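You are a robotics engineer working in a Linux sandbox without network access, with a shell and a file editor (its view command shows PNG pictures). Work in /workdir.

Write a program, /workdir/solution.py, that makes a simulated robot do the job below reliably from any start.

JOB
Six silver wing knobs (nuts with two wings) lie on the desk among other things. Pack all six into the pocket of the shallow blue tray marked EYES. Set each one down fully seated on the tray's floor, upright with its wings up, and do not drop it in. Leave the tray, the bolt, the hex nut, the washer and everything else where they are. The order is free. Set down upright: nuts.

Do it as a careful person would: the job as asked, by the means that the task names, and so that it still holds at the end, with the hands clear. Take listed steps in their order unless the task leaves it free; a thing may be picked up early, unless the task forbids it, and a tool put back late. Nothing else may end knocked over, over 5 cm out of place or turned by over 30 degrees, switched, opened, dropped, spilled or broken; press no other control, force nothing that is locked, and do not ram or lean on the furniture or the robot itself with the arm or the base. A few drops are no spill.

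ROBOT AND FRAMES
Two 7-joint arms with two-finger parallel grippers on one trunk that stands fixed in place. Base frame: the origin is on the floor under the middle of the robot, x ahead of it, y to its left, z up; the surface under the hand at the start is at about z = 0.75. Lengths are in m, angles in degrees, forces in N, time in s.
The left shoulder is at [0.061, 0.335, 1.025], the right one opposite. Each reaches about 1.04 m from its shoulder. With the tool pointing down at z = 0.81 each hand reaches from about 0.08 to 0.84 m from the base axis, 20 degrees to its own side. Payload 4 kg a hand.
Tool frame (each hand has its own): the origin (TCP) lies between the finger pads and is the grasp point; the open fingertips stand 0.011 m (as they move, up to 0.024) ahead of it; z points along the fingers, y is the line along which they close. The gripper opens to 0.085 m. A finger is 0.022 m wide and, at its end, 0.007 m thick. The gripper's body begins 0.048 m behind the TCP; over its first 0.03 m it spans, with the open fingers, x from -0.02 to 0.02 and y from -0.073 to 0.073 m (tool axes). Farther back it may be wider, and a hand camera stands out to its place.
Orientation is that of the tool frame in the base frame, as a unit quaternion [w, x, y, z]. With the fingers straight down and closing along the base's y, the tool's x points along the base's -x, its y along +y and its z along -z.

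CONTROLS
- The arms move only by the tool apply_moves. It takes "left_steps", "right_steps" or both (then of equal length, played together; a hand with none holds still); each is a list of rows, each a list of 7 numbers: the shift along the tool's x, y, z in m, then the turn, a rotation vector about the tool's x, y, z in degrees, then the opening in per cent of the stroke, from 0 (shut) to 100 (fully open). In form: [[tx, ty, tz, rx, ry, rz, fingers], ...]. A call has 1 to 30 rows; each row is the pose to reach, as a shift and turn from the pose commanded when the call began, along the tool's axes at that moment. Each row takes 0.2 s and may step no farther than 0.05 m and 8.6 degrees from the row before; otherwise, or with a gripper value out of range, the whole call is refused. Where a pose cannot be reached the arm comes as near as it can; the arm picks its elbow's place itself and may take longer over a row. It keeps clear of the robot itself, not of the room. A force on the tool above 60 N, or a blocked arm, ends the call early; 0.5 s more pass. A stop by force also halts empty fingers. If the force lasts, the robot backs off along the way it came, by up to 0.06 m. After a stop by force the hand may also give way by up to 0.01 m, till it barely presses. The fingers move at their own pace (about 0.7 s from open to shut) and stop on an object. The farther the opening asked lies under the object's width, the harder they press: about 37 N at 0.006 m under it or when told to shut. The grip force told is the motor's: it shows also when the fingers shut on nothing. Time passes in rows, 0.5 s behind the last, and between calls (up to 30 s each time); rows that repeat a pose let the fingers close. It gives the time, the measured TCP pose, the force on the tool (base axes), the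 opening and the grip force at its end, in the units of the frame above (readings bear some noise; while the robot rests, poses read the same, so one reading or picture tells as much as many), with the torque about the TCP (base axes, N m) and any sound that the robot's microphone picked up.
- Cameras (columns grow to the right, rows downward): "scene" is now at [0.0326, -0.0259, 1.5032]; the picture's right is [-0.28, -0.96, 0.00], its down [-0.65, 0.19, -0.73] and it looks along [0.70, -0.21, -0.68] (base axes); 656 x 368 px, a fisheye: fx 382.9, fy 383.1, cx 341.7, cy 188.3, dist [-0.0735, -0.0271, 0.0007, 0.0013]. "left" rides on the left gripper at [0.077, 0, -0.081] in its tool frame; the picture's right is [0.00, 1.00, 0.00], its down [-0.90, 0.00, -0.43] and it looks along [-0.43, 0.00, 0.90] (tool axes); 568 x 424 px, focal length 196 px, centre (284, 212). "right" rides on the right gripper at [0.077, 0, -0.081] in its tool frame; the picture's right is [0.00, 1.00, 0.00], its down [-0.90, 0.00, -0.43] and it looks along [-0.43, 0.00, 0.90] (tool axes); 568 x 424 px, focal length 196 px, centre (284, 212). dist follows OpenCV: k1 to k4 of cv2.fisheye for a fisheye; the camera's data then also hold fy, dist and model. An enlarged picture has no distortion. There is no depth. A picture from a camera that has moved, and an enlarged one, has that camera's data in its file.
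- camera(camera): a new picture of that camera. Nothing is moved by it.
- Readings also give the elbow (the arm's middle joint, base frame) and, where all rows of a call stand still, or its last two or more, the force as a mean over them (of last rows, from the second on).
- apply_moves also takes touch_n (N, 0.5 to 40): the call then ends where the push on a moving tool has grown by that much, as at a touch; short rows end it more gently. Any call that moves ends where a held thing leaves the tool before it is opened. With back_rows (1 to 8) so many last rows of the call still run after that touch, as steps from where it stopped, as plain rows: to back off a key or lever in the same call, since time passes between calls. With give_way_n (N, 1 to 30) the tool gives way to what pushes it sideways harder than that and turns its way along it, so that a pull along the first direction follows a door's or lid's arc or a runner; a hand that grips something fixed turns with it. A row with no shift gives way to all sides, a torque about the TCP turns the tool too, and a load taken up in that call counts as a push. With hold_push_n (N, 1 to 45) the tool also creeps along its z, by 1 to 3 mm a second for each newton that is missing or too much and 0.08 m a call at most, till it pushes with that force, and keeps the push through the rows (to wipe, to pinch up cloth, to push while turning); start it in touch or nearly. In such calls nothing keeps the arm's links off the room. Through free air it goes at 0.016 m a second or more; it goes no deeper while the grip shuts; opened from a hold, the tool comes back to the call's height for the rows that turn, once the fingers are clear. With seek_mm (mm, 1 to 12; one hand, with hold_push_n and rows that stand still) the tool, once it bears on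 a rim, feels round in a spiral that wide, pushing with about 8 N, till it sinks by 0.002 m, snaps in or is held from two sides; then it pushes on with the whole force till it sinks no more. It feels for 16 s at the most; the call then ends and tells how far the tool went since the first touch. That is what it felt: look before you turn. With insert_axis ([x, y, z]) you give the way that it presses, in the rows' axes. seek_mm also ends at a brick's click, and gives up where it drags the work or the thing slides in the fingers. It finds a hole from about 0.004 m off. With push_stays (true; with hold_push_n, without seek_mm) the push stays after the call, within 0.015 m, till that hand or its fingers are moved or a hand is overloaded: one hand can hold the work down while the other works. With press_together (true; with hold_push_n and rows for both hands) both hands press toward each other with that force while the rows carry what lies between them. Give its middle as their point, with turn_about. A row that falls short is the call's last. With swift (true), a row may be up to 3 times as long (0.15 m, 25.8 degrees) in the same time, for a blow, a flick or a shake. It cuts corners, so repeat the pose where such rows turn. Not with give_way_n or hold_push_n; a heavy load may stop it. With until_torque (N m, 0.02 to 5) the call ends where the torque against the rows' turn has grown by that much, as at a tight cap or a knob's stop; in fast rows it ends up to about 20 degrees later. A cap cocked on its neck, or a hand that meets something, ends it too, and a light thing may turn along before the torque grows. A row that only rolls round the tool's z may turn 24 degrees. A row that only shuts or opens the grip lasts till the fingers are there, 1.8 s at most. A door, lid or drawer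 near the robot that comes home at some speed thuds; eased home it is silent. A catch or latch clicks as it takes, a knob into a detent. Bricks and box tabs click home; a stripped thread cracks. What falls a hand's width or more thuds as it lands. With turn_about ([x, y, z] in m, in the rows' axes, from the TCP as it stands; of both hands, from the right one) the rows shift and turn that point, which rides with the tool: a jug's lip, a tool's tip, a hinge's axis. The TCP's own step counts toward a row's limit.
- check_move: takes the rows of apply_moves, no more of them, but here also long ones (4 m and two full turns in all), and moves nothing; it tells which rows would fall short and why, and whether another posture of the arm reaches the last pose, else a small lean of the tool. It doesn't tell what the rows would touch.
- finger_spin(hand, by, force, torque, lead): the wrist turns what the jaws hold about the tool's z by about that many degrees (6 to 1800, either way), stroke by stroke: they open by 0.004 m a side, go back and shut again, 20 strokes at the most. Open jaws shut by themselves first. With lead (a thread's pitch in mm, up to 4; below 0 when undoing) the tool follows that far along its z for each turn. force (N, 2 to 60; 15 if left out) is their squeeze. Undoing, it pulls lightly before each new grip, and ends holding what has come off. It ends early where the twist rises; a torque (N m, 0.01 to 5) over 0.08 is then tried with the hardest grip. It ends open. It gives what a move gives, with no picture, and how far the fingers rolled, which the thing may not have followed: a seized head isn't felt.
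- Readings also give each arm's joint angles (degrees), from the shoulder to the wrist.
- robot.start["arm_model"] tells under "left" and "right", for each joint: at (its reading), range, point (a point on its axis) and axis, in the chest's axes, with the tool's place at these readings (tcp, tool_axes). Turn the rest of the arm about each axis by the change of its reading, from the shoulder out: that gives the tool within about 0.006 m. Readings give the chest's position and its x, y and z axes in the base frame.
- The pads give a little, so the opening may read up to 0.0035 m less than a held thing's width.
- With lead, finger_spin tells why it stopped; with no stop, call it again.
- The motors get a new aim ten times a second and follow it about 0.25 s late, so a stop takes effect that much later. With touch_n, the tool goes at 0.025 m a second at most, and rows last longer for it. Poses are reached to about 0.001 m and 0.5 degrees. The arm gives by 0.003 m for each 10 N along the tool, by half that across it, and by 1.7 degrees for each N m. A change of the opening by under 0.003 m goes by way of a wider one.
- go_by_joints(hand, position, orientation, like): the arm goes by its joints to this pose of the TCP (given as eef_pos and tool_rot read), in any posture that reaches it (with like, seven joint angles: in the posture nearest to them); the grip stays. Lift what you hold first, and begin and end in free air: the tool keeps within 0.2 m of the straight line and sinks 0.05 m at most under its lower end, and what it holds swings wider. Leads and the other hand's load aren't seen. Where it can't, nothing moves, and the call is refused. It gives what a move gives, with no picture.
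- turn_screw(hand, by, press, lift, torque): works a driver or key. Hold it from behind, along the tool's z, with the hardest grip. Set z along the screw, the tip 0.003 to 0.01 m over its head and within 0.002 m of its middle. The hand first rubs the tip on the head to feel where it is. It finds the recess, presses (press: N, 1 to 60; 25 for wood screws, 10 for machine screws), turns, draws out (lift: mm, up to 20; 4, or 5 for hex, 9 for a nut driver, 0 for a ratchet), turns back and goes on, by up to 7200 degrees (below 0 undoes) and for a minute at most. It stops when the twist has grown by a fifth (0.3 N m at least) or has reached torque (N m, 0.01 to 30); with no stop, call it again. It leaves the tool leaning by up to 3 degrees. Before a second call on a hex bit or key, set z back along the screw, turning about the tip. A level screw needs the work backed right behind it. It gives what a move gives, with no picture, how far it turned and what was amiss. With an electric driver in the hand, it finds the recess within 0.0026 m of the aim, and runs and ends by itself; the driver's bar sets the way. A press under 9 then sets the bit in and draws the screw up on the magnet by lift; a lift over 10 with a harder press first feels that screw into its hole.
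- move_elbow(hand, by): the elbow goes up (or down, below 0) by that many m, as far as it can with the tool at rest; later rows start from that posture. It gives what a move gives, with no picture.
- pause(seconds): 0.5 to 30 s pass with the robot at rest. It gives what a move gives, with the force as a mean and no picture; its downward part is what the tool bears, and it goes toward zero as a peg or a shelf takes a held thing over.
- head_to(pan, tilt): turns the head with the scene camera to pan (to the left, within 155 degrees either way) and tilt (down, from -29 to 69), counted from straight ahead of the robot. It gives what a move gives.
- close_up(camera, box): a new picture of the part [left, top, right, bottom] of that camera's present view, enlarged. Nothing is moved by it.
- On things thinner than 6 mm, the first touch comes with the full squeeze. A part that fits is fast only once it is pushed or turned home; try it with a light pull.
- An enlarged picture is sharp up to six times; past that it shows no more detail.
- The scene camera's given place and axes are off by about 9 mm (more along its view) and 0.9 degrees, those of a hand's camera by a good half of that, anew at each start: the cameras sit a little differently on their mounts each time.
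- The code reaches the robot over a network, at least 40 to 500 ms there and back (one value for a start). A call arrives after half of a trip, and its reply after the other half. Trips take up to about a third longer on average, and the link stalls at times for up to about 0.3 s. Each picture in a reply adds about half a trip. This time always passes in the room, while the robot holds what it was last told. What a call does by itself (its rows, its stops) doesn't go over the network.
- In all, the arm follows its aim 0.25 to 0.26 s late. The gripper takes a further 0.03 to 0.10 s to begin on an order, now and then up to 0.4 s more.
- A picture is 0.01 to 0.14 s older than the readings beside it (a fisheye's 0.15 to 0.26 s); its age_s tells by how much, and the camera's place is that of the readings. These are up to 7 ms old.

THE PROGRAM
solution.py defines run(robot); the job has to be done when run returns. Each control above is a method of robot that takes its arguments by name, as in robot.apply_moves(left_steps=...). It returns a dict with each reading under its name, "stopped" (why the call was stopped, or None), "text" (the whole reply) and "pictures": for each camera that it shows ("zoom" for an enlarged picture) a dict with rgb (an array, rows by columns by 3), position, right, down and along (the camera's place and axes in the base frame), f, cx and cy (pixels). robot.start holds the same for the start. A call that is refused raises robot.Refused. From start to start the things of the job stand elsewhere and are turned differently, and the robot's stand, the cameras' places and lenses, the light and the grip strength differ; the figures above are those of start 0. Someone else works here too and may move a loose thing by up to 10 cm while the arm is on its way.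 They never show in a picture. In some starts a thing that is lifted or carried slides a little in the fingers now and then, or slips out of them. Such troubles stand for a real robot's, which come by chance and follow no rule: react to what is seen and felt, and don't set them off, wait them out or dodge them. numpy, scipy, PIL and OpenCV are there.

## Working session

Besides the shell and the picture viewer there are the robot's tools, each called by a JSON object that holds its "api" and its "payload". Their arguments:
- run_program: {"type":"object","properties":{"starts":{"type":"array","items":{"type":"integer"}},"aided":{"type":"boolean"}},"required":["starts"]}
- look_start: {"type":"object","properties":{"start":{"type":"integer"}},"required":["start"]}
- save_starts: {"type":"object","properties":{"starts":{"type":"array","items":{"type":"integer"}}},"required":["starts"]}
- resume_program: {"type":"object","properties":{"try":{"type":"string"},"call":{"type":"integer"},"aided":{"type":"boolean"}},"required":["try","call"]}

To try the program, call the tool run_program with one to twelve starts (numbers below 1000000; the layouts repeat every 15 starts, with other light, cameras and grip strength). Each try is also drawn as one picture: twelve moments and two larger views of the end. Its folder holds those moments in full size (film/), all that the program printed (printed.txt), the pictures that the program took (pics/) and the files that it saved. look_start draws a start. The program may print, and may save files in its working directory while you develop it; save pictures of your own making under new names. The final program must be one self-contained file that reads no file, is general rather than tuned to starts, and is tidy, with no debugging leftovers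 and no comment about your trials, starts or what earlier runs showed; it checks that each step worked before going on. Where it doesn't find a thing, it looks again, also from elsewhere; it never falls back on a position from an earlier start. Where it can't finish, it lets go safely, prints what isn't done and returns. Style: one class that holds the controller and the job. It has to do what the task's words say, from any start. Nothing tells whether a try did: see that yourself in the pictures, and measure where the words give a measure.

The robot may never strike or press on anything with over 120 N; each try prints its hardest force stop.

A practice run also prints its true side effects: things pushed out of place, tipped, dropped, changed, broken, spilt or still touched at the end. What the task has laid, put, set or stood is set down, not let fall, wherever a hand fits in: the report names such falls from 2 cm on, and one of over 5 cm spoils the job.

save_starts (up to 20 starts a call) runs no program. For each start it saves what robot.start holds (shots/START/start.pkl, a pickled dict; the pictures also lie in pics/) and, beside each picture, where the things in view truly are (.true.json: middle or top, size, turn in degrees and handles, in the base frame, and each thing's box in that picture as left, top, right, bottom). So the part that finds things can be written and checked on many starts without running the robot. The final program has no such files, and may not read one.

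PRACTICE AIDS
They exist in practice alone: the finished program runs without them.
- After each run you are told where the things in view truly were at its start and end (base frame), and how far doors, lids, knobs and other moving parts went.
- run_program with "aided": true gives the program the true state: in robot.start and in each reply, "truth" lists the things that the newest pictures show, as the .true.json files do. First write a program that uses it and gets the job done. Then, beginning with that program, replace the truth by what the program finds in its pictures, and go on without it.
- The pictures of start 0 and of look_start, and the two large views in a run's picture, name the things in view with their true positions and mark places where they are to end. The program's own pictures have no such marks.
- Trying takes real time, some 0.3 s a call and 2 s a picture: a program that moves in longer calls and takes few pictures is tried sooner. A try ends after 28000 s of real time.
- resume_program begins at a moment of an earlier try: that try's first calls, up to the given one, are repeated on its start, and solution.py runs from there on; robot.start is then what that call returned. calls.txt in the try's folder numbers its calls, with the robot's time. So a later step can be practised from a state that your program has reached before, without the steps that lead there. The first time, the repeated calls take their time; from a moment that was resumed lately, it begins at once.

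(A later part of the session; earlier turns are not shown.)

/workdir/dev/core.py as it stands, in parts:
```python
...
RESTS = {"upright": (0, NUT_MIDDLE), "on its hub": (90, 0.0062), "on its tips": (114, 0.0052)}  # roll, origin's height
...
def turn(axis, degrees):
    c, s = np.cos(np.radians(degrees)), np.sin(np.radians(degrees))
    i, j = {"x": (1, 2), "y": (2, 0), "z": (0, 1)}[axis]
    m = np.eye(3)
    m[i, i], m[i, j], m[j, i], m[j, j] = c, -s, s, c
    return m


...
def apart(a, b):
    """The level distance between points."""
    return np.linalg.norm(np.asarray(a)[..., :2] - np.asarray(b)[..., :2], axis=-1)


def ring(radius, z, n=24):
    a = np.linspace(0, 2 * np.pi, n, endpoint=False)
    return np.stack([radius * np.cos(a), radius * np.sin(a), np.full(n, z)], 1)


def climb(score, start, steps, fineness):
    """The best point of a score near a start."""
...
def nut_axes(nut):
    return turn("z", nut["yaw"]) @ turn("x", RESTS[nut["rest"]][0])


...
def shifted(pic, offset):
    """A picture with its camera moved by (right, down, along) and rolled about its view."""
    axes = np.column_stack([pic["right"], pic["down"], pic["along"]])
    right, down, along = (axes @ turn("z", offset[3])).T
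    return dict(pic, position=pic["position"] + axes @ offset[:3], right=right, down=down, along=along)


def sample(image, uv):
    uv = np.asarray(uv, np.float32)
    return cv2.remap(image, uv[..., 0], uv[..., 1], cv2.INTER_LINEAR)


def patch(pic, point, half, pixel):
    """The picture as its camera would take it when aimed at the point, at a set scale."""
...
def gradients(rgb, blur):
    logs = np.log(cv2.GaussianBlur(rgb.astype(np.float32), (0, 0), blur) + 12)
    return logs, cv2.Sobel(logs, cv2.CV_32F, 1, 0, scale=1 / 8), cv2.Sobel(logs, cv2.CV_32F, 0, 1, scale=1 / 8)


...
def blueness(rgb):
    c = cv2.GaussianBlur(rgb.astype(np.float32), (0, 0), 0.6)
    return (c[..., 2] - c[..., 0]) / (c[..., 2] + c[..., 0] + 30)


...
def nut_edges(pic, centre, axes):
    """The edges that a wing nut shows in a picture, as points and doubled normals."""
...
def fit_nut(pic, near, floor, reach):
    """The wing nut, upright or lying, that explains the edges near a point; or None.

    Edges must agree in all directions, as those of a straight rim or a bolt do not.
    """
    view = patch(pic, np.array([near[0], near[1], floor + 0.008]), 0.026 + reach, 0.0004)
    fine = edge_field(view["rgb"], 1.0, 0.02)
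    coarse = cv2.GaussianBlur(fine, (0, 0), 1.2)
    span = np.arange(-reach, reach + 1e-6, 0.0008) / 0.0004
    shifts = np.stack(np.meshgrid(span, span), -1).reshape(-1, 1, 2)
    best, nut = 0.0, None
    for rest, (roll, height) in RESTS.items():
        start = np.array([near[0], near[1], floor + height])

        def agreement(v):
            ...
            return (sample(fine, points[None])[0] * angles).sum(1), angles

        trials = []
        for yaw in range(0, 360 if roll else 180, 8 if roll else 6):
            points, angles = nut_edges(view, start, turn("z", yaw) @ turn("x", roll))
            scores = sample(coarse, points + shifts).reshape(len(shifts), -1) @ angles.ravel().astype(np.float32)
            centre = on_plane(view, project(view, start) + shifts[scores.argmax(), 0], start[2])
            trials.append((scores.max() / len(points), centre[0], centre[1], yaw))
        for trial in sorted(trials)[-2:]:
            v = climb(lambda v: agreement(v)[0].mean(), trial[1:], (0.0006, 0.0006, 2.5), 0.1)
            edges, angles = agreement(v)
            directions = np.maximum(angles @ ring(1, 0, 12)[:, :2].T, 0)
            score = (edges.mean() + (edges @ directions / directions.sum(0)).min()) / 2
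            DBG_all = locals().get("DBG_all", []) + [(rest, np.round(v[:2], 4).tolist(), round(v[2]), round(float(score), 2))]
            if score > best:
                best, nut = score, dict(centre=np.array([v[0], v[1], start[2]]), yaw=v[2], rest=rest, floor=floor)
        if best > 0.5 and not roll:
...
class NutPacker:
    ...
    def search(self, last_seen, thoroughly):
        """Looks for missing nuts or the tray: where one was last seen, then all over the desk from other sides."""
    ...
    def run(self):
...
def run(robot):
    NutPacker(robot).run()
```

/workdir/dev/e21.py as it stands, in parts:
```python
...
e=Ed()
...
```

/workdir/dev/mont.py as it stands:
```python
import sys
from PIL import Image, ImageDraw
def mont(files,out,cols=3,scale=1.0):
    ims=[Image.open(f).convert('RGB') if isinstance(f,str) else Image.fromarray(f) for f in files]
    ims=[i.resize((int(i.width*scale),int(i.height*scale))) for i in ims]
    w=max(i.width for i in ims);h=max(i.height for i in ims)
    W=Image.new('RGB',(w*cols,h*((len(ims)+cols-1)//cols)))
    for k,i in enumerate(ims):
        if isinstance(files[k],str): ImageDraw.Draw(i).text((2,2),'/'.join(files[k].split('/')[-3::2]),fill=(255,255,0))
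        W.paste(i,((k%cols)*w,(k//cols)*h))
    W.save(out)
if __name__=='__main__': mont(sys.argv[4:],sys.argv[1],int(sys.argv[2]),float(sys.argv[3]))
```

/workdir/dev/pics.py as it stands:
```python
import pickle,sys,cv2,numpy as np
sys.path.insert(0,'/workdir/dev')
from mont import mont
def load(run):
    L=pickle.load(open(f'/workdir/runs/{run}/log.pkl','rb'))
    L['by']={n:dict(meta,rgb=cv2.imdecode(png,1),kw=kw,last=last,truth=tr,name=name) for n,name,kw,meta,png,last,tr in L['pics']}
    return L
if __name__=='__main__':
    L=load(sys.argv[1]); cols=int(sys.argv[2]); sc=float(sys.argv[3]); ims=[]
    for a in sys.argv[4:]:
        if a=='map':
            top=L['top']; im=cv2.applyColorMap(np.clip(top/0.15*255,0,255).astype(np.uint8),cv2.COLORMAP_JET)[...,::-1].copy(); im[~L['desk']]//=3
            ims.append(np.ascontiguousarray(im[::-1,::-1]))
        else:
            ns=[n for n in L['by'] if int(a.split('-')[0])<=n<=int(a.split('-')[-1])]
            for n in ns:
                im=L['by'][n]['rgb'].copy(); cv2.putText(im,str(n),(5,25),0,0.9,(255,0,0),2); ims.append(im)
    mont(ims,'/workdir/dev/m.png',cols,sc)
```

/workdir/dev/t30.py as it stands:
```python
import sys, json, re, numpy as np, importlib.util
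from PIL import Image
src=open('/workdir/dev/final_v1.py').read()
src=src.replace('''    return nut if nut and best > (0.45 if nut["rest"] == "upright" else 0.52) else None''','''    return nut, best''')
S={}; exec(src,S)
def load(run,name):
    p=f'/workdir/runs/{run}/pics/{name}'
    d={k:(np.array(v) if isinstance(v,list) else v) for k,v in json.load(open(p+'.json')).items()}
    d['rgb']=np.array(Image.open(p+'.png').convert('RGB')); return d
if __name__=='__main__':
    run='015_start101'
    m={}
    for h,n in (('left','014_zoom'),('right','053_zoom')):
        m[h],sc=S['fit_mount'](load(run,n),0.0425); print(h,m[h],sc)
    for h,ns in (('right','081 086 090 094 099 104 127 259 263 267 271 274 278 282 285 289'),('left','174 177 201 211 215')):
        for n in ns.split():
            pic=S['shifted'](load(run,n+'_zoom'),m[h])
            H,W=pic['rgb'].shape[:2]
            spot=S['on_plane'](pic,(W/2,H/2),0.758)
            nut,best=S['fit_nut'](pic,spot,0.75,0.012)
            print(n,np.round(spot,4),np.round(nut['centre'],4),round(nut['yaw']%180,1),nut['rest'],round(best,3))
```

```bash
cd /workdir/dev; cat off.py; cat build.py; cat ed.py; ls ../runs | tr '\n' ' '; ls ../runs/011_start60; grep -n "DBG" core.py; ls ../shots/11 ../shots/11/pics; grep -m5 -B3 "fit \[" ../runs/011_start60/dbg.txt
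```

```text
import sys,pickle,zlib,time,types
sys.path.insert(0,'/workdir/dev')
import numpy as np, builtins
np.set_printoptions(suppress=True,linewidth=200)
builtins.DBG=lambda *a: print(*a)
builtins.DBG_STATE=lambda *a: None
import core
from core import *
from pics import load
def job_from(L,k=None):
    st=pickle.load(open('/workdir/shots/0/start.pkl','rb'))
    job=NutPacker(types.SimpleNamespace(start=st))
    if k is None:
        job.top,job.desk,job.tray,job.nuts=L['top'],L['desk'],L['tray'],L['nuts']; job.working='right'
        for n in job.nuts: n.setdefault('staged',False)
        return job
    v,r,nut,n=pickle.loads(zlib.decompress(L['states'][k])); vars(job).update(v); job.readings=r
    return job,nut,n
import sys,re
src=open('/workdir/dev/core.py').read()
if len(sys.argv)>1 and sys.argv[1]=='final':
    out=''.join(l for l in src.splitlines(True) if not l.lstrip().startswith('DBG'))
else:
    out=src+open('/workdir/dev/tail.py').read()
    if len(sys.argv)>1: out+=open(sys.argv[1]).read()
compile(out,'solution.py','exec')
open('/workdir/solution.py','w').write(out)
class Ed:
    def __init__(s,path='/workdir/dev/core.py'): s.p=path; s.s=open(path).read()
    def rep(s,a,b,n=1):
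        assert s.s.count(a)==n,(a,s.s.count(a))
        s.s=s.s.replace(a,b)
    def between(s,a,b,new):
        assert s.s.count(a)==1,(a,s.s.count(a))
        i=s.s.index(a); j=s.s.index(b,i+1)
        s.s=s.s[:i]+new+s.s[j:]
    def save(s): open(s.p,'w').write(s.s)
002_start0 003_start0 004_start1 004_start10 004_start11 004_start12 004_start13 004_start17 004_start19 004_start21 004_start22 004_start29 004_start5 004_start8 005_start0 006_start0 007_start1 007_start10 007_start11 007_start12 007_start5 007_start8 008_start31 008_start32 008_start33 008_start34 008_start35 008_start36 008_start37 008_start38 008_start39 008_start41 008_start43 008_start44 009_start30 009_start32 009_start34 009_start39 010_start46 010_start50 010_start53 010_start55 010_start56 010_start57 010_start58 011_start46 011_start60 011_start62 011_start63 011_start64 011_start65 011_start66 011_start67 011_start69 011_start74 012_start75 012_start77 012_start78 012_start79 012_start82 012_start84 013_start46 014_start46 015_start100 015_start101 015_start102 015_start103 015_start104 015_start105 015_start106 015_start107 015_start108 015_start109 015_start110 015_start111 calls.txt
dbg.txt
film
film.png
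log.pkl
pics
printed.txt
solution.py
358:            DBG_all = locals().get("DBG_all", []) + [(rest, np.round(v[:2], 4).tolist(), round(v[2]), round(float(score), 2))]
363:    DBG("      fit", np.round(near[:2], 3), nut and nut["rest"], max(DBG_all[:2], key=lambda f: f[3]), max(DBG_all[2:], key=lambda f: f[3], default=None))
665:                DBG("   travel", hand, np.round(start, 3), np.round(goal, 3), "straight" if vias is straight else np.round(vias, 2).tolist(), "clear", np.round(clearance, 3), np.round(ends, 3), attempt)
764:                        DBG_best = "toll %.1f pick %.2f place %.2f" % (toll, cost, more)
765:        DBG("  plan", np.round(nut["centre"], 4), round(nut["yaw"]), nut["rest"], *((best[1], best[2]["hold"], np.round(best[2]["pose"], 3), "skew", best[2]["skew"], "open", round(best[2]["opening"], 3), "->", np.round(best[3], 3), DBG_best) if len(best) > 1 else ["NONE"]))
770:        DBG_STATE(self, nut)
828:            DBG("calibrate", hand, np.round(offset * (1000, 1000, 1000, 1), 1), round(score, 2))
850:        DBG("      spots", [np.round(CORNER + CELL * k, 3).tolist() for k in np.argwhere(peaks)])
862:        DBG("      tray", np.round(tray, 4), round(score, 2))
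1006:            DBG("  set down", round(short - OVERSHOOT, 4), touched)
1077:                DBG("TROUBLE", trouble)
../shots/11:
pics
start.pkl

../shots/11/pics:
000_left.json
000_left.png
000_left.true.json
000_right.json
000_right.png
000_right.true.json
000_scene.json
000_scene.png
000_scene.true.json
      tray [  0.6228  -0.0968 111.1585] 0.52
      spots [[0.406, -0.018], [0.49, -0.018], [0.512, -0.148], [0.53, 0.118], [0.566, 0.168], [0.576, 0.058], [0.576, 0.188], [0.66, -0.024], [0.662, 0.072], [0.724, -0.146]]
#9 close_up {'camera': 'left', 'box': [228, 190, 327, 265]}
      fit [0.53  0.118] on its hub ('upright', [0.526, 0.1214], 64, 0.1) ('on its hub', [0.5275, 0.1235], 21, 0.21)
#10 close_up {'camera': 'left', 'box': [275, 220, 367, 289]}
      fit [0.566 0.168] upright ('upright', [0.5572, 0.1664], 11, 0.19) ('on its hub', [0.5622, 0.1784], 200, 0.18)
#11 close_up {'camera': 'left', 'box': [182, 227, 272, 295]}
      fit [0.576 0.058] on its hub ('upright', [0.5884, 0.0504], 170, 0.12) ('on its hub', [0.5628, 0.0657], 347, 0.17)
#12 close_up {'camera': 'left', 'box': [292, 228, 383, 296]}
      fit [0.576 0.188] on its hub ('upright', [0.5833, 0.1787], 10, 0.05) ('on its hub', [0.562, 0.1783], 199, 0.19)
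#13 close_up {'camera': 'left', 'box': [86, 151, 194, 232]}
      fit [ 0.49  -0.018] on its tips ('upright', [0.4916, -0.0212], 154, 0.21) ('on its tips', [0.4939, -0.0312], 18, 0.28)
```

```bash
cd /workdir/dev; cat > t31.py <<'EOF'
# collects close-ups (shifted pics), with best fits and labels
import sys,os,re,ast,json,pickle,glob
import numpy as np, cv2
cv2.setNumThreads(1)
from t30 import S, load as loadpic
from multiprocessing import Pool
def one(run):
    names=sorted(f[:-4] for f in os.listdir(f'../runs/{run}/pics') if f.endswith('.png'))[3:]
    lay=int(run.split('start')[1])%15
    T=[]
    for f in glob.glob(f'../shots/{lay}/pics/*.true.json'):
        d=json.load(open(f)); d=d if isinstance(d,list) else d.get('things',d)
        T+=[t['centre'] for t in d if t['name']=='wing nut']
    mounts={}; hand=None; out=[]
    for i,n in enumerate(names[1:],1):
        if not n.endswith('zoom'): hand=n.split('_')[1]; continue
        pic=loadpic(run,n)
        if abs(pic['f']-196*pic['rgb'].shape[1]/180)<12 and abs(pic['cx']/pic['f']*196-80)<1 and abs(pic['cy']/pic['f']*196+3)<1:
            h=[m for m in names[i:] if not m.endswith('zoom')][0].split('_')[1]
            mounts[h]=S['fit_mount'](pic,0.0425)[0]; continue
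        pic=S['shifted'](pic,mounts[hand]); H,W=pic['rgb'].shape[:2]
        floor=0.754 if (S['blueness'](pic['rgb'])>0.15).mean()>0.3 else 0.75
        spot=S['on_plane'](pic,(W/2,H/2),floor+0.008)
        nut,best=S['fit_nut'](pic,spot,floor,0.012)
        if nut is None: continue
        d=min(S['apart'](t,nut['centre']) for t in T)
        out.append(dict(run=run,n=n,spot=spot,floor=floor,nut=nut,score=best,d=d,mount=mounts[hand]))
    print(run,len(out),flush=True)
    return out
if __name__=='__main__':
    R=sum(Pool(2).map(one,[r for r in sorted(os.listdir('../runs')) if r.startswith('015')],1),[])
    pickle.dump(R,open('fits015.pkl','wb'))
EOF
head -c 600 ../shots/11/pics/000_scene.true.json; echo; cat ../runs/015_start101/pics/014_zoom.json; echo; time OMP_NUM_THREADS=1 python t31.py
```

```text
{"time_s": 0.0, "things": [{"name": "wing nut", "centre": [0.442, 0.038, 0.76], "size": [0.038, 0.012, 0.019], "yaw": 4.0, "tilt": 0, "foot_top_z": [0.75, 0.769]}, {"name": "eye tray", "centre": [0.596, -0.114, 0.766], "size": [0.14, 0.1, 0.032], "yaw": 165.0, "tilt": 0, "foot_top_z": [0.75, 0.782], "box": [346, 32, 398, 88]}, {"name": "wing nut", "centre": [0.602, 0.164, 0.76], "size": [0.038, 0.012, 0.019], "yaw": -47.0, "tilt": 0, "foot_top_z": [0.75, 0.769]}, {"name": "wing nut", "centre": [0.653, 0.012, 0.76], "size": [0.038, 0.012, 0.019], "yaw": 61.0, "tilt": 0, "foot_top_z": [0.75, 0.7
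{"position": [0.4106, 0.1444, 0.9438], "right": [0.2516, 0.9678, 0.0014], "down": [0.8741, -0.2279, 0.4291], "along": [0.4156, -0.1068, -0.9033], "f": 620.2, "cx": 252.4, "cy": -8.9, "age_s": 0.048}
015_start100 37
015_start101 70
015_start103 29
015_start102 63
015_start104 39
015_start105 55
015_start106 53
015_start107 34
015_start108 29
015_start109 31
015_start110 37
015_start111 51
real	4m37.469s
user	8m36.605s
sys	0m3.284s
```

```bash
cd /workdir/dev; cat > t32.py <<'EOF'
import pickle,numpy as np,cv2
from t30 import S, load as loadpic
from mont import mont
R=pickle.load(open('fits015.pkl','rb'))
bins=[-1,.2,.25,.3,.35,.4,.45,.5,.55,.6,1]
for name,f in (('at layout place',lambda r:r['d']<0.006),('tray',lambda r:r['d']>=0.006 and r['floor']>0.75),('other',lambda r:r['d']>=0.006 and r['floor']==0.75)):
    for up in (True,False): print(name,up,np.histogram([r['score'] for r in R if f(r) and (r['nut']['rest']=='upright')==up],bins)[0])
ims=[]
for r in sorted([r for r in R if 0.31<r['score']<0.53],key=lambda r:r['score']):
    p=S['shifted'](loadpic(r['run'],r['n']),r['mount'])
    v=S['patch'](p,r['nut']['centre'],0.035,0.00045)['rgb']; cv2.putText(v,'%s#%s %s %.2f'%(r['run'][-2:],r['n'][:3],r['nut']['rest'][-4:],r['score']),(2,12),0,0.42,(0,255,0) if r['d']<0.006 else (255,0,0),1); ims.append(v)
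mont(ims,'m.png',9,1)
EOF
python t32.py
```

```text
at layout place True [ 0  0  1  0  1  7  5 22 36 91]
at layout place False [0 0 1 0 0 0 0 0 0 0]
tray True [  1   0   0   0   0   0   0   0   0 144]
tray False [3 1 0 1 0 3 0 0 0 0]
other True [ 6 19 13 14  1  0  0  1  5  6]
other False [42 48 31 16  7  2  0  0  0  0]
```

View /workdir/dev/m.png

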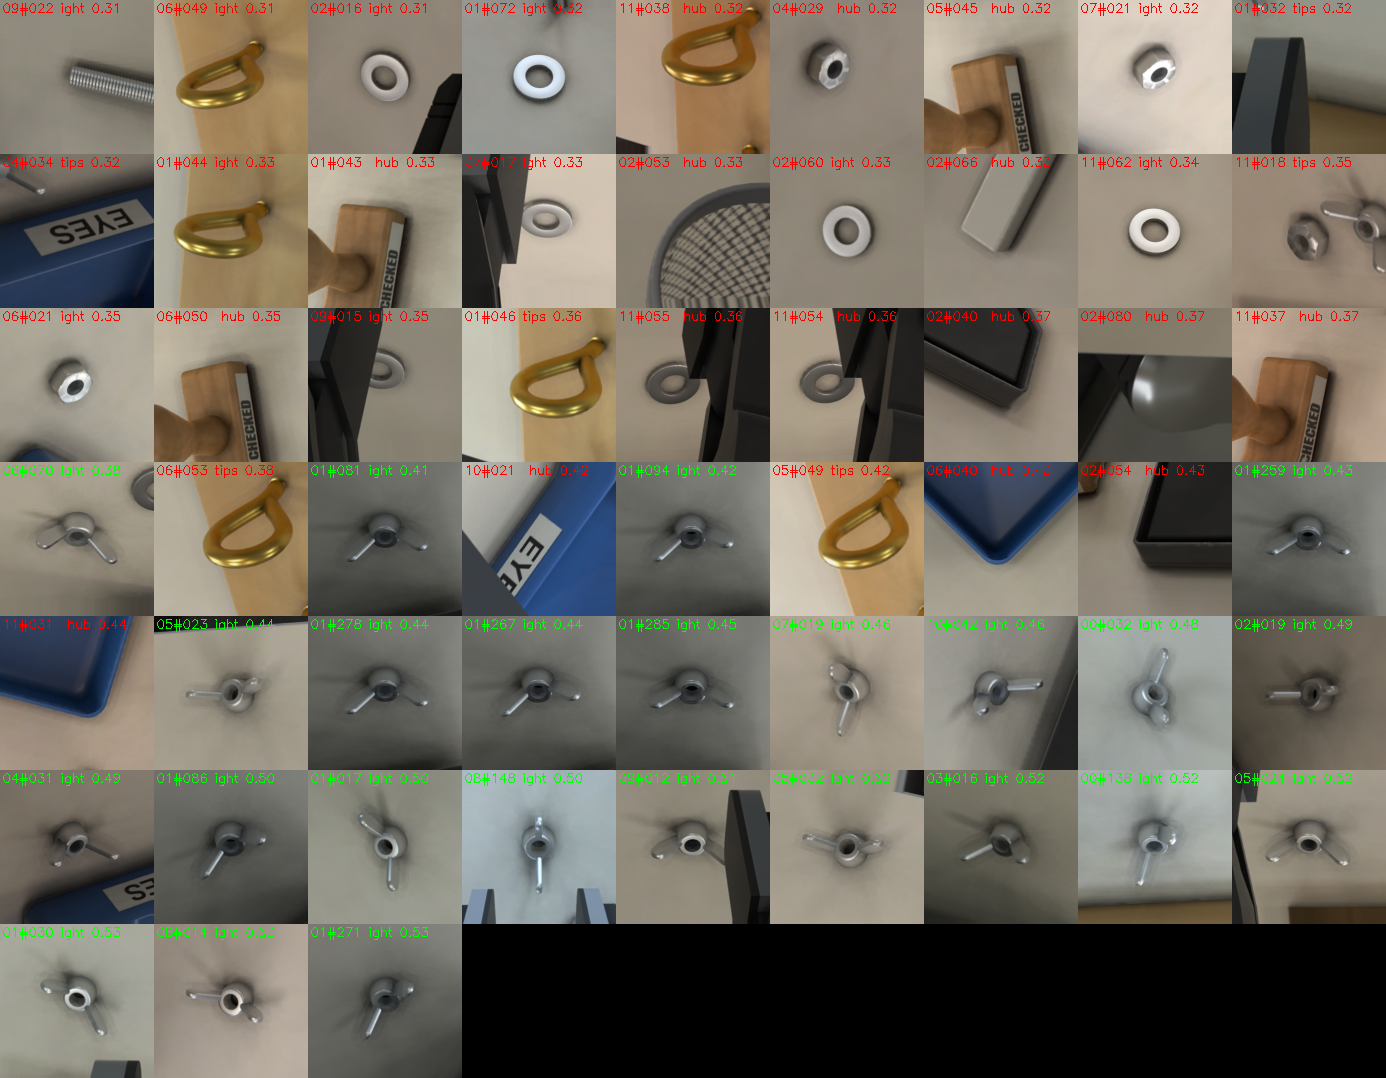

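```bash
cd /workdir/dev; cat > t33.py <<'EOF'
# hard set: patches with labels
from off import *
import re,os,ast,pickle
from t30 import load as loadpic
rows=[]
for run in sorted(os.listdir('../runs')):
    if run[:3] not in ('009','010','011','012','013','014') or not os.path.exists(f'../runs/{run}/log.pkl'): continue
    L=load(run); n=0
    for l in open(f'../runs/{run}/dbg.txt'):
        if l.startswith('#'): n=int(l[1:].split()[0])
        if l.strip().startswith('fit ['):
            f=[ast.literal_eval(x) for x in re.findall(r"\('.*?\)",l)]; b=max(f,key=lambda x:x[3]); p=L['by'][n]
            near=[float(x) for x in re.search(r'fit \[(.*?)\]',l).group(1).split()]
            T=[t for t in p['truth'] if t['name']=='wing nut']
            t=min(T,key=lambda t:apart(t['centre'],b[1]),default=None)
            d=apart(t['centre'],b[1]) if t else 9
            true=d<=0.006
            if (true and (b[3]<0.55 or b[0]!='upright')) or (not true and b[3]>=0.27):
                q=shifted(p,L['mounts'][p['kw']['camera']]); q={k:q[k] for k in 'rgb position right down along f cx cy'.split()}
                floor=0.754 if (blueness(q['rgb'])>0.15).mean()>0.3 else 0.75
                rows.append(dict(id=f'{run[:3]}s{run[9:]}#{n}',pic=q,near=near,floor=floor,rest=b[0],xy=b[1],yaw=b[2],score=b[3],true=true,d=d,truth=t if d<0.02 else None))
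for r in pickle.load(open('fits015.pkl','rb')):
    true=r['d']<0.006 or r['score']>0.5
    if (true and r['score']<0.55) or (not true and r['score']>=0.27):
        rows.append(dict(id=f"s{r['run'][9:]}#{r['n'][:3]}",pic=shifted(loadpic(r['run'],r['n']),r['mount']),near=r['spot'],floor=r['floor'],rest=r['nut']['rest'],xy=r['nut']['centre'][:2],yaw=r['nut']['yaw'],score=r['score'],true=true,d=r['d'],truth=None))
pickle.dump(rows,open('hard.pkl','wb'))
for true in (1,0):
    for up in (1,0): print(true,up,sum(r['true']==true and (r['rest']=='upright')==up for r in rows))
EOF
time python t33.py
cat > t34.py <<'EOF'
from off import *
import pickle
cv2.setNumThreads(1)
rows=pickle.load(open('hard.pkl','rb'))
def field(rgb,kind,a,b,c=0):
    _, gx, gy = gradients(rgb, 1.0)
    power=(gx*gx+gy*gy).mean(2)
    if kind=='fix': soft2=a*a
    if kind=='loc': soft2=a*a+b*cv2.GaussianBlur(power,(0,0),c)
    if kind=='glob': soft2=a*a+b*power.mean()
    return np.dstack([(gx*gx-gy*gy).mean(2),(2*gx*gy).mean(2)])/(power+soft2)[...,None]
V=[('fix',0.02,0),('fix',0.012,0),('fix',0.007,0),('loc',0.01,0.3,10),('loc',0.007,0.3,10),('loc',0.004,0.3,10),('loc',0.007,0.15,10),('loc',0.007,0.6,10),('loc',0.007,0.3,5),('loc',0.007,0.3,20),('loc',0.004,0.6,20),('glob',0.007,0.5),('glob',0.004,1)]
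def one(r):
    roll,height=RESTS[r['rest']]; z=r['floor']+height
    view=patch(r['pic'],np.r_[r['near'][:2],r['floor']+0.008],0.038,0.0004); out=[]
    for var in V:
        fine=field(view['rgb'],*var)
        def agreement(v):
            points,angles=nut_edges(view,(v[0],v[1],z),turn('z',v[2])@turn('x',roll))
            return (sample(fine,points[None])[0]*angles).sum(1),angles
        v=[*r['xy'],r['yaw']]
        if var is V[0]: v0=v=climb(lambda v:agreement(v)[0].mean(),v,(0.0006,0.0006,2.5),0.1)
        edges,angles=agreement(v0)
        directions=np.maximum(angles@ring(1,0,12)[:,:2].T,0)
        out.append((edges.mean()+(edges@directions/directions.sum(0)).min())/2)
    return out
from multiprocessing import Pool
Sx=np.array(Pool(2).map(one,rows))
true=np.array([r['true'] for r in rows]); up=np.array([r['rest']=='upright' for r in rows])
for k,var in enumerate(V):
    s=Sx[:,k]; print(var)
    for name,m in (('up',up),('ly',~up)):
        print('   ',name,'true low',np.round(np.sort(s[true&m])[[0,1,2,3,5,10]],2),'false high',np.round(np.sort(s[~true&m])[::-1][[0,1,2,3,5,10]],2))
EOF
time OMP_NUM_THREADS=1 python t34.py
```

```text
1 1 65
1 0 205
0 1 71
0 0 1269
real	0m47.826s
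user	0m41.670s
sys	0m5.777s
multiprocessing.pool.RemoteTraceback: 
"""
Traceback (most recent call last):
  File "/workdir/dev/t34.py", line 14, in one
    roll,height=RESTS[r['rest']]; z=r['floor']+height
                ~~~~~^^^^^^^^^^^
KeyError: 'u'
"""

The above exception was the direct cause of the following exception:

Traceback (most recent call last):
  File "/workdir/dev/t34.py", line 28, in <module>
    Sx=np.array(Pool(2).map(one,rows))
                ~~~~~~~~~~~^^^^^^^^^^
KeyError: 'u'

real	0m42.314s
user	0m36.036s
sys	0m7.541s
```

```bash
cd /workdir/dev; for r in ../runs/009* ../runs/01[0-4]*; do echo $r $(grep -m1 "fit \[" $r/dbg.txt); done | cut -c1-200 | sed -n '1p;5p;6p;12p;13p;22p;28p;29p'; python - <<'EOF'
import pickle,collections
rows=pickle.load(open('hard.pkl','rb'))
print(collections.Counter((r['id'][:3] if r['id'][0]=='0' else '015',r['rest'],bool(r['true'])) for r in rows))
EOF
```

```text
../runs/009_start30 fit [ 0.402 -0.022] [('u', [0.4055, -0.0223], 99, 0.63, 0.47), ('l', [0.4002, -0.0278], 334, 0.29, 0.02)]
../runs/010_start46 fit [ 0.38 -0.078] upright ('upright', [0.382, -0.0745], 121, 0.64) None
../runs/010_start50 fit [0.478 0.024] upright ('upright', [0.4789, 0.0247], 5, 0.57) None
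../runs/011_start46 fit [ 0.382 -0.292] on its hub ('upright', [0.3914, -0.286], 157, 0.06) ('on its hub', [0.3701, -0.2797], 327, 0.19)
../runs/011_start60 fit [0.53 0.118] on its hub ('upright', [0.526, 0.1214], 64, 0.1) ('on its hub', [0.5275, 0.1235], 21, 0.21)
../runs/012_start75 fit [0.524 0.082] upright ('upright', [0.5301, 0.0766], 126, 0.16) ('on its tips', [0.5343, 0.0799], 119, 0.09)
../runs/013_start46
../runs/014_start46 fit [ 0.434 -0.218] on its hub ('upright', [0.4382, -0.217], 161, 0.14) ('on its hub', [0.4391, -0.2076], 171, 0.18)
Counter({('009', 'u', False): 589, ('009', 'l', False): 498, ('009', 'u', True): 157, ('010', 'on its hub', False): 43, ('015', 'upright', True): 37, ('015', 'on its hub', False): 36, ('009', 'l', True): 33, ('011', 'on its hub', False): 27, ('012', 'on its hub', False): 26, ('010', 'upright', False): 25, ('015', 'upright', False): 20, ('012', 'on its tips', True): 14, ('011', 'upright', False): 13, ('012', 'upright', True): 13, ('010', 'on its tips', False): 12, ('011', 'on its tips', False): 12, ('015', 'on its tips', False): 12, ('012', 'on its tips', False): 10, ('012', 'upright', False): 10, ('010', 'upright', True): 8, ('011', 'upright', True): 7, ('014', 'on its hub', False): 4, ('014', 'upright', False): 3, ('015', 'on its tips', True): 1})
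```

```bash
cd /workdir/dev; cat > t35.py <<'EOF'
import pickle,numpy as np,cv2
cv2.setNumThreads(1)
from t30 import S
from multiprocessing import Pool
rows=pickle.load(open('hard.pkl','rb'))
old=[r for r in rows if r['rest'] in 'ul']; rows=[r for r in rows if r['rest'] not in 'ul']
old=[r for r in old if r['true']]+sorted([r for r in old if not r['true']],key=lambda r:-r['score'])[:200:2]
def one(r):
    nut,best=S['fit_nut'](r['pic'],np.array(r['near']),r['floor'],0.012)
    true=bool(r['truth'] and S['apart'](r['truth']['centre'],nut['centre'])<0.006)
    return dict(r,rest=nut['rest'],xy=nut['centre'][:2],yaw=nut['yaw'],score=best,true=true)
new=Pool(2).map(one,old)
rows+=[r for r in new if (r['true'] and (r['score']<0.55 or r['rest']!='upright')) or (not r['true'] and r['score']>=0.27)]
pickle.dump(rows,open('hard.pkl','wb')); print(len(rows))
EOF
time OMP_NUM_THREADS=1 python t35.py;  time OMP_NUM_THREADS=1 python t34.py
```

```text
460
('fix', 0.02, 0)
    up true low [0.26 0.28 0.36 0.39 0.42 0.44] false high [0.72 0.4  0.38 0.37 0.36 0.34]
    ly true low [0.26 0.46 0.48 0.51 0.52 0.56] false high [0.69 0.53 0.53 0.52 0.5  0.44]
('fix', 0.012, 0)
    up true low [0.28 0.29 0.38 0.42 0.46 0.48] false high [0.75 0.41 0.41 0.39 0.37 0.36]
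    ly true low [0.29 0.47 0.5  0.52 0.57 0.61] false high [0.7  0.63 0.61 0.6  0.52 0.48]
('fix', 0.007, 0)
    up true low [0.28 0.31 0.37 0.44 0.48 0.52] false high [0.76 0.42 0.42 0.42 0.4  0.37]
    ly true low [0.31 0.47 0.51 0.53 0.59 0.63] false high [0.71 0.68 0.66 0.65 0.54 0.51]
('loc', 0.01, 0.3, 10)
    up true low [0.19 0.24 0.31 0.34 0.35 0.36] false high [0.56 0.33 0.32 0.31 0.3  0.29]
    ly true low [0.21 0.37 0.39 0.42 0.43 0.47] false high [0.61 0.46 0.43 0.43 0.4  0.38]
('loc', 0.007, 0.3, 10)
    up true low [0.19 0.24 0.31 0.35 0.35 0.36] false high [0.56 0.33 0.32 0.31 0.3  0.29]
    ly true low [0.21 0.37 0.39 0.43 0.44 0.48] false high [0.61 0.46 0.44 0.43 0.41 0.38]
('loc', 0.004, 0.3, 10)
    up true low [0.19 0.24 0.31 0.35 0.36 0.36] false high [0.56 0.34 0.32 0.31 0.3  0.28]
    ly true low [0.22 0.37 0.39 0.43 0.44 0.48] false high [0.61 0.47 0.44 0.43 0.42 0.39]
('loc', 0.007, 0.15, 10)
    up true low [0.21 0.27 0.34 0.39 0.4  0.41] false high [0.62 0.37 0.35 0.34 0.34 0.32]
    ly true low [0.25 0.42 0.42 0.47 0.49 0.53] false high [0.65 0.52 0.51 0.5  0.46 0.42]
('loc', 0.007, 0.6, 10)
    up true low [0.16 0.21 0.28 0.28 0.29 0.31] false high [0.49 0.29 0.28 0.27 0.26 0.24]
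    ly true low [0.17 0.32 0.34 0.35 0.36 0.4 ] false high [0.55 0.41 0.38 0.34 0.34 0.32]
('loc', 0.007, 0.3, 5)
    up true low [0.18 0.24 0.3  0.35 0.36 0.37] false high [0.56 0.33 0.31 0.31 0.3  0.28]
    ly true low [0.22 0.38 0.38 0.42 0.43 0.47] false high [0.59 0.49 0.47 0.46 0.43 0.38]
('loc', 0.007, 0.3, 20)
    up true low [0.2  0.25 0.32 0.36 0.37 0.37] false high [0.58 0.35 0.33 0.32 0.32 0.3 ]
    ly true low [0.22 0.37 0.4  0.43 0.45 0.5 ] false high [0.62 0.46 0.43 0.43 0.41 0.38]
('loc', 0.004, 0.6, 20)
    up true low [0.18 0.22 0.28 0.31 0.31 0.32] false high [0.52 0.3  0.3  0.29 0.28 0.27]
    ly true low [0.18 0.32 0.36 0.36 0.39 0.43] false high [0.58 0.4  0.39 0.36 0.35 0.34]
('glob', 0.007, 0.5)
    up true low [0.2  0.25 0.3  0.34 0.35 0.41] false high [0.62 0.36 0.36 0.35 0.34 0.33]
    ly true low [0.2  0.38 0.41 0.42 0.47 0.54] false high [0.62 0.5  0.49 0.48 0.42 0.4 ]
('glob', 0.004, 1)
    up true low [0.18 0.22 0.26 0.27 0.29 0.35] false high [0.57 0.35 0.34 0.33 0.32 0.32]
    ly true low [0.16 0.34 0.36 0.37 0.42 0.48] false high [0.58 0.42 0.42 0.41 0.39 0.36]
real	2m17.332s
user	4m8.814s
sys	0m3.170s

real	0m53.785s
user	1m36.037s
sys	0m4.727s
```

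```bash
cd /workdir/dev; cat > t36.py <<'EOF'
from off import *
from mont import mont
import pickle
rows=pickle.load(open('hard.pkl','rb'))
ims=[]
for true,up in ((1,1),(0,1),(1,0),(0,0)):
    R=sorted([r for r in rows if r['true']==true and (r['rest']=='upright')==up],key=lambda r:r['score']*(1 if true else -1))[:8]
    for r in R:
        v=patch(r['pic'],np.r_[r['xy'],0.758],0.035,0.0004)['rgb']; col=(0,255,0) if true else (255,0,0)
        cv2.putText(v,r['id'],(2,12),0,0.45,col,1); cv2.putText(v,'%s %.2f'%(r['rest'],r['score']),(2,168),0,0.45,col,1); ims.append(v)
mont(ims,'m.png',8,1)
EOF
python t36.py
```

```text
(no output)
```

View /workdir/dev/m.png

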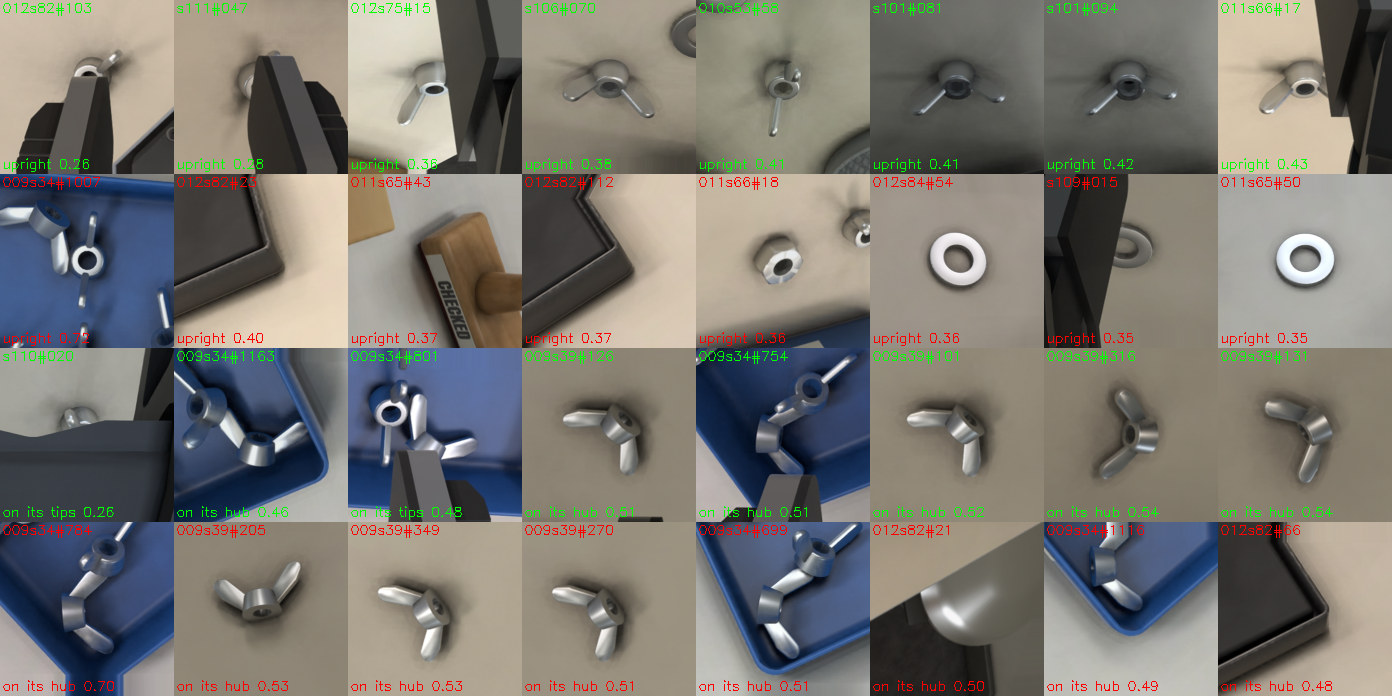

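```bash
cd /workdir/dev; python - <<'EOF'
import pickle
rows=pickle.load(open('hard.pkl','rb'))
for r in rows:
    if r['id'].startswith('009s39') and r['rest']!='upright' and r['score']>0.4: print(r['id'],r['rest'],round(r['score'],2),r['xy'].round(4),round(r['yaw']),r['floor'],r['truth'])
drop=['012s82#103','s111#047','012s75#15','s110#020','011s66#17']
rows=[r for r in rows if r['id'] not in drop and not r['id'].startswith('009s34') and not (r['id'].startswith('009s39') and not r['true'] and r['score']>0.4)]
pickle.dump(rows,open('hard2.pkl','wb'))
EOF
sed -i 's/hard.pkl/hard2.pkl/' t34.py; OMP_NUM_THREADS=1 python t34.py
```

```text
009s39#91 on its hub 0.66 [ 0.4599 -0.1711] 165 0.75 {'name': 'wing nut', 'centre': [0.46, -0.172, 0.756], 'size': [0.038, 0.012, 0.019], 'yaw': -16.0, 'tilt': 90, 'foot_top_z': [0.75, 0.762]}
009s39#101 on its hub 0.52 [ 0.4586 -0.1723] 168 0.75 {'name': 'wing nut', 'centre': [0.46, -0.172, 0.756], 'size': [0.038, 0.012, 0.019], 'yaw': -16.0, 'tilt': 90, 'foot_top_z': [0.75, 0.762]}
009s39#126 on its hub 0.51 [ 0.4602 -0.1714] 162 0.75 {'name': 'wing nut', 'centre': [0.46, -0.172, 0.756], 'size': [0.038, 0.012, 0.019], 'yaw': -16.0, 'tilt': 90, 'foot_top_z': [0.75, 0.762]}
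009s39#131 on its hub 0.54 [ 0.4587 -0.1713] 165 0.75 {'name': 'wing nut', 'centre': [0.46, -0.172, 0.756], 'size': [0.038, 0.012, 0.019], 'yaw': -16.0, 'tilt': 90, 'foot_top_z': [0.75, 0.762]}
009s39#205 on its hub 0.53 [ 0.4579 -0.1791] 161 0.75 {'name': 'wing nut', 'centre': [0.46, -0.172, 0.756], 'size': [0.038, 0.012, 0.019], 'yaw': -16.0, 'tilt': 90, 'foot_top_z': [0.75, 0.762]}
009s39#270 on its hub 0.51 [ 0.4574 -0.1797] 161 0.75 {'name': 'wing nut', 'centre': [0.46, -0.172, 0.756], 'size': [0.038, 0.012, 0.019], 'yaw': -16.0, 'tilt': 90, 'foot_top_z': [0.75, 0.762]}
009s39#316 on its hub 0.54 [ 0.4599 -0.1723] 165 0.75 {'name': 'wing nut', 'centre': [0.46, -0.172, 0.756], 'size': [0.038, 0.012, 0.019], 'yaw': -16.0, 'tilt': 90, 'foot_top_z': [0.75, 0.762]}
009s39#331 on its hub 0.61 [ 0.4594 -0.1716] 166 0.75 {'name': 'wing nut', 'centre': [0.46, -0.172, 0.756], 'size': [0.038, 0.012, 0.019], 'yaw': -16.0, 'tilt': 90, 'foot_top_z': [0.75, 0.762]}
009s39#349 on its hub 0.53 [ 0.4575 -0.1794] 162 0.75 {'name': 'wing nut', 'centre': [0.46, -0.172, 0.756], 'size': [0.038, 0.012, 0.019], 'yaw': -16.0, 'tilt': 90, 'foot_top_z': [0.75, 0.762]}
009s39#353 on its hub 0.56 [ 0.4598 -0.1692] 165 0.75 {'name': 'wing nut', 'centre': [0.46, -0.172, 0.756], 'size': [0.038, 0.012, 0.019], 'yaw': -16.0, 'tilt': 90, 'foot_top_z': [0.75, 0.762]}
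009s39#357 on its hub 0.62 [ 0.4586 -0.1697] 167 0.75 {'name': 'wing nut', 'centre': [0.46, -0.172, 0.756], 'size': [0.038, 0.012, 0.019], 'yaw': -16.0, 'tilt': 90, 'foot_top_z': [0.75, 0.762]}
009s39#505 on its hub 0.62 [ 0.4592 -0.1719] 163 0.75 {'name': 'wing nut', 'centre': [0.46, -0.172, 0.756], 'size': [0.038, 0.012, 0.019], 'yaw': -16.0, 'tilt': 90, 'foot_top_z': [0.75, 0.762]}
('fix', 0.02, 0)
    up true low [0.39 0.41 0.42 0.43 0.44 0.46] false high [0.4  0.38 0.37 0.37 0.35 0.34]
    ly true low [0.51 0.52 0.54 0.54 0.55 0.61] false high [0.5  0.49 0.44 0.44 0.44 0.42]
('fix', 0.012, 0)
    up true low [0.42 0.46 0.47 0.48 0.48 0.51] false high [0.41 0.41 0.39 0.38 0.37 0.36]
    ly true low [0.54 0.57 0.59 0.6  0.6  0.64] false high [0.55 0.5  0.48 0.48 0.47 0.45]
('fix', 0.007, 0)
    up true low [0.44 0.48 0.49 0.5  0.5  0.54] false high [0.42 0.42 0.42 0.4  0.39 0.37]
    ly true low [0.56 0.59 0.61 0.62 0.64 0.66] false high [0.57 0.54 0.52 0.51 0.5  0.48]
('loc', 0.01, 0.3, 10)
    up true low [0.34 0.35 0.35 0.35 0.35 0.39] false high [0.33 0.32 0.31 0.3  0.29 0.28]
    ly true low [0.42 0.42 0.43 0.46 0.47 0.51] false high [0.46 0.39 0.39 0.38 0.38 0.35]
('loc', 0.007, 0.3, 10)
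    up true low [0.35 0.35 0.35 0.36 0.36 0.4 ] false high [0.33 0.32 0.31 0.31 0.3  0.28]
    ly true low [0.43 0.43 0.44 0.47 0.48 0.52] false high [0.46 0.39 0.39 0.39 0.38 0.35]
('loc', 0.004, 0.3, 10)
    up true low [0.35 0.35 0.36 0.36 0.36 0.4 ] false high [0.34 0.32 0.31 0.31 0.3  0.28]
    ly true low [0.43 0.43 0.44 0.47 0.48 0.52] false high [0.47 0.4  0.39 0.39 0.39 0.36]
('loc', 0.007, 0.15, 10)
    up true low [0.39 0.4  0.4  0.4  0.41 0.45] false high [0.37 0.35 0.34 0.34 0.34 0.31]
    ly true low [0.47 0.49 0.51 0.53 0.53 0.57] false high [0.5  0.44 0.44 0.43 0.42 0.39]
('loc', 0.007, 0.6, 10)
    up true low [0.28 0.28 0.29 0.29 0.3  0.33] false high [0.29 0.28 0.27 0.26 0.25 0.24]
    ly true low [0.35 0.36 0.36 0.39 0.4  0.45] false high [0.41 0.34 0.34 0.33 0.33 0.31]
('loc', 0.007, 0.3, 5)
    up true low [0.35 0.36 0.36 0.37 0.37 0.41] false high [0.33 0.31 0.31 0.31 0.29 0.28]
    ly true low [0.42 0.42 0.45 0.46 0.47 0.51] false high [0.45 0.41 0.4  0.39 0.38 0.36]
('loc', 0.007, 0.3, 20)
    up true low [0.36 0.37 0.37 0.37 0.37 0.41] false high [0.35 0.33 0.32 0.32 0.31 0.3 ]
    ly true low [0.44 0.45 0.45 0.48 0.5  0.53] false high [0.46 0.4  0.4  0.39 0.38 0.37]
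('loc', 0.004, 0.6, 20)
    up true low [0.31 0.31 0.31 0.32 0.32 0.35] false high [0.3  0.3  0.29 0.28 0.27 0.26]
    ly true low [0.38 0.39 0.39 0.42 0.43 0.47] false high [0.4  0.36 0.36 0.35 0.34 0.32]
('glob', 0.007, 0.5)
    up true low [0.34 0.35 0.37 0.38 0.41 0.42] false high [0.36 0.35 0.35 0.34 0.33 0.33]
    ly true low [0.42 0.48 0.51 0.52 0.54 0.56] false high [0.42 0.42 0.42 0.4  0.4  0.38]
('glob', 0.004, 1)
    up true low [0.27 0.29 0.3  0.32 0.35 0.37] false high [0.34 0.33 0.32 0.32 0.32 0.31]
    ly true low [0.36 0.44 0.45 0.47 0.48 0.5 ] false high [0.39 0.38 0.37 0.37 0.36 0.34]
```

```bash
cd /workdir/dev; cat > t37.py <<'EOF'
import pickle,numpy as np,cv2,sys,time
cv2.setNumThreads(1)
from t30 import src
from multiprocessing import Pool
np.set_printoptions(suppress=True,linewidth=200)
rows=pickle.load(open('hard.pkl','rb'))
drop=['012s82#103','s111#047','012s75#15','s110#020','011s66#17']
rows=[r for r in rows if r['id'] not in drop and not r['id'].startswith('009s34')]
for r in rows:
    if r['id'].startswith('009s39') and r['score']>0.5: r['true']=True
VAR={'base':[], 's8':[('1.0, 0.02)','1.0, 0.008)')], 's5':[('1.0, 0.02)','1.0, 0.005)')], 's8t3':[('1.0, 0.02)','1.0, 0.008)'),('sorted(trials)[-2:]','sorted(trials)[-3:]')]}
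def one(r):
    nut,best=S['fit_nut'](r['pic'],np.array(r['near']),r['floor'],0.012); return nut,best
for name in sys.argv[1:]:
    s=src
    for a,b in VAR[name]: assert a in s; s=s.replace(a,b)
    S={}; exec(s,S); t=time.time()
    with Pool(2) as P: F=P.map(one,rows,4)
    pickle.dump(F,open(f'F_{name}.pkl','wb'))
    sc=np.array([f[1] for f in F]); up=np.array([f[0]['rest']=='upright' for f in F]); true=np.array([r['true'] for r in rows])
    print(name,round(time.time()-t))
    for nm,m in (('up',up),('ly',~up)):
        print('   ',nm,'true low',np.round(np.sort(sc[true&m])[[0,1,2,3,5,10]],2),'false high',np.round(np.sort(sc[~true&m])[::-1][[0,1,2,3,5,10]],2))
    err=[(round(1000*float(S['apart'](r['truth']['centre'],f[0]['centre'])),1),r['id'],f[0]['rest'],r['truth']['tilt'],round(float(f[1]),2)) for r,f in zip(rows,F) if r['true'] and r['truth']]
    print('    median',np.median([e[0] for e in err]),sorted(err)[-6:])
    print('    rest changed',[(r['id'],f[0]['rest']) for r,f in zip(rows,F) if r['true'] and f[0]['rest']!=r['rest']])
    print('    top false',[(rows[k]['id'],F[k][0]['rest'],round(float(sc[k]),2)) for k in np.argsort(-sc*~true)[:6]],flush=True)
EOF
OMP_NUM_THREADS=1 python t37.py s8
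```

```text
s8 286
    up true low [0.46 0.49 0.5  0.5  0.51 0.53] false high [0.43 0.42 0.41 0.4  0.39 0.37]
    ly true low [0.55 0.62 0.62 0.63 0.65 0.66] false high [0.56 0.53 0.53 0.51 0.5  0.47]
    median 1.6 [(7.6, '009s39#126', 'on its hub', 90, 0.63), (7.7, '009s39#205', 'on its hub', 90, 0.67), (7.9, '009s39#101', 'on its hub', 90, 0.62), (8.0, '009s39#349', 'on its hub', 90, 0.65), (8.4, '009s39#270', 'on its hub', 90, 0.66), (8.7, '012s75#160', 'upright', 114, 0.5)]
    rest changed [('012s75#160', 'upright')]
    top false [('012s82#21', 'on its hub', 0.56), ('s102#080', 'on its hub', 0.53), ('010s46#260', 'on its hub', 0.53), ('012s82#73', 'on its hub', 0.51), ('012s82#66', 'on its hub', 0.5), ('s102#054', 'on its hub', 0.5)]
```

```bash
cd /workdir/dev; cat > t38.py <<'EOF'
from off import *
from mont import mont
import pickle
rows=pickle.load(open('hard.pkl','rb'))
drop=['012s82#103','s111#047','012s75#15','s110#020','011s66#17']
rows=[r for r in rows if r['id'] not in drop and not r['id'].startswith('009s34')]
F=pickle.load(open('F_s8.pkl','rb')); ims=[]
for r,f in zip(rows,F):
    if r['id'] in ('009s39#126','009s39#205','009s39#349','012s75#160','009s39#316','009s39#91'):
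        t=r['truth']; v=patch(r['pic'],np.array(t['centre']),0.028,0.00015); im=v['rgb'].copy()
        for c,ax,col in ((f[0]['centre'],nut_axes(f[0]),(255,0,0)),(np.array(t['centre']),turn('z',t['yaw']+(0 if abs((t['yaw']-r['yaw']+180)%360-180)<90 else 180))@turn('x',t['tilt']),(0,255,0))):
            pts,_=nut_edges(v,c,ax)
            for p in pts[::2]: cv2.circle(im,(int(p[0]),int(p[1])),1,col,-1)
        cv2.putText(im,r['id']+' %.2f'%f[1],(2,14),0,0.5,(255,255,0),1); ims.append(im); print(r['id'],r['pic']['position'],r['pic']['along'],r['near'],f[0])
mont(ims,'m.png',3,1)
EOF
python t38.py
```

```text
012s75#160 [ 0.36726811 -0.22242133  0.97963193] [ 0.3017  0.3063 -0.9029] [0.452, -0.148] {'centre': array([ 0.44135622, -0.14857491,  0.7596    ]), 'yaw': np.float64(154.38770736882717), 'rest': 'upright', 'floor': 0.75}
009s39#91 [ 0.4365307  -0.17984773  1.02912992] [-0.2121  0.3745 -0.9027] [0.456, -0.178] {'centre': array([ 0.45993206, -0.17105922,  0.7562    ]), 'yaw': np.float64(164.4821807231972), 'rest': 'on its hub', 'floor': 0.75}
009s39#126 [ 0.48412952 -0.31773873  1.02703115] [-0.2117  0.3783 -0.9011] [0.458, -0.176] {'centre': array([ 0.45744646, -0.17918341,  0.7562    ]), 'yaw': np.float64(162.1597317482091), 'rest': 'on its hub', 'floor': 0.75}
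009s39#205 [ 0.48737889 -0.32005261  1.02938733] [-0.1148 -0.1991 -0.9733] [0.46, -0.18] {'centre': array([ 0.45783019, -0.17941749,  0.7562    ]), 'yaw': np.float64(162.42677241570559), 'rest': 'on its hub', 'floor': 0.75}
009s39#316 [ 0.60897739 -0.00803154  1.02764435] [-0.4191  0.1096 -0.9013] [0.458, -0.168] {'centre': array([ 0.4597569 , -0.17258823,  0.7562    ]), 'yaw': np.float64(165.4672246513489), 'rest': 'on its hub', 'floor': 0.75}
009s39#349 [ 0.48323298 -0.31833619  1.02853553] [-0.3066  0.3055 -0.9015] [0.458, -0.178] {'centre': array([ 0.45739579, -0.17952074,  0.7562    ]), 'yaw': np.float64(161.79765908375447), 'rest': 'on its hub', 'floor': 0.75}
```

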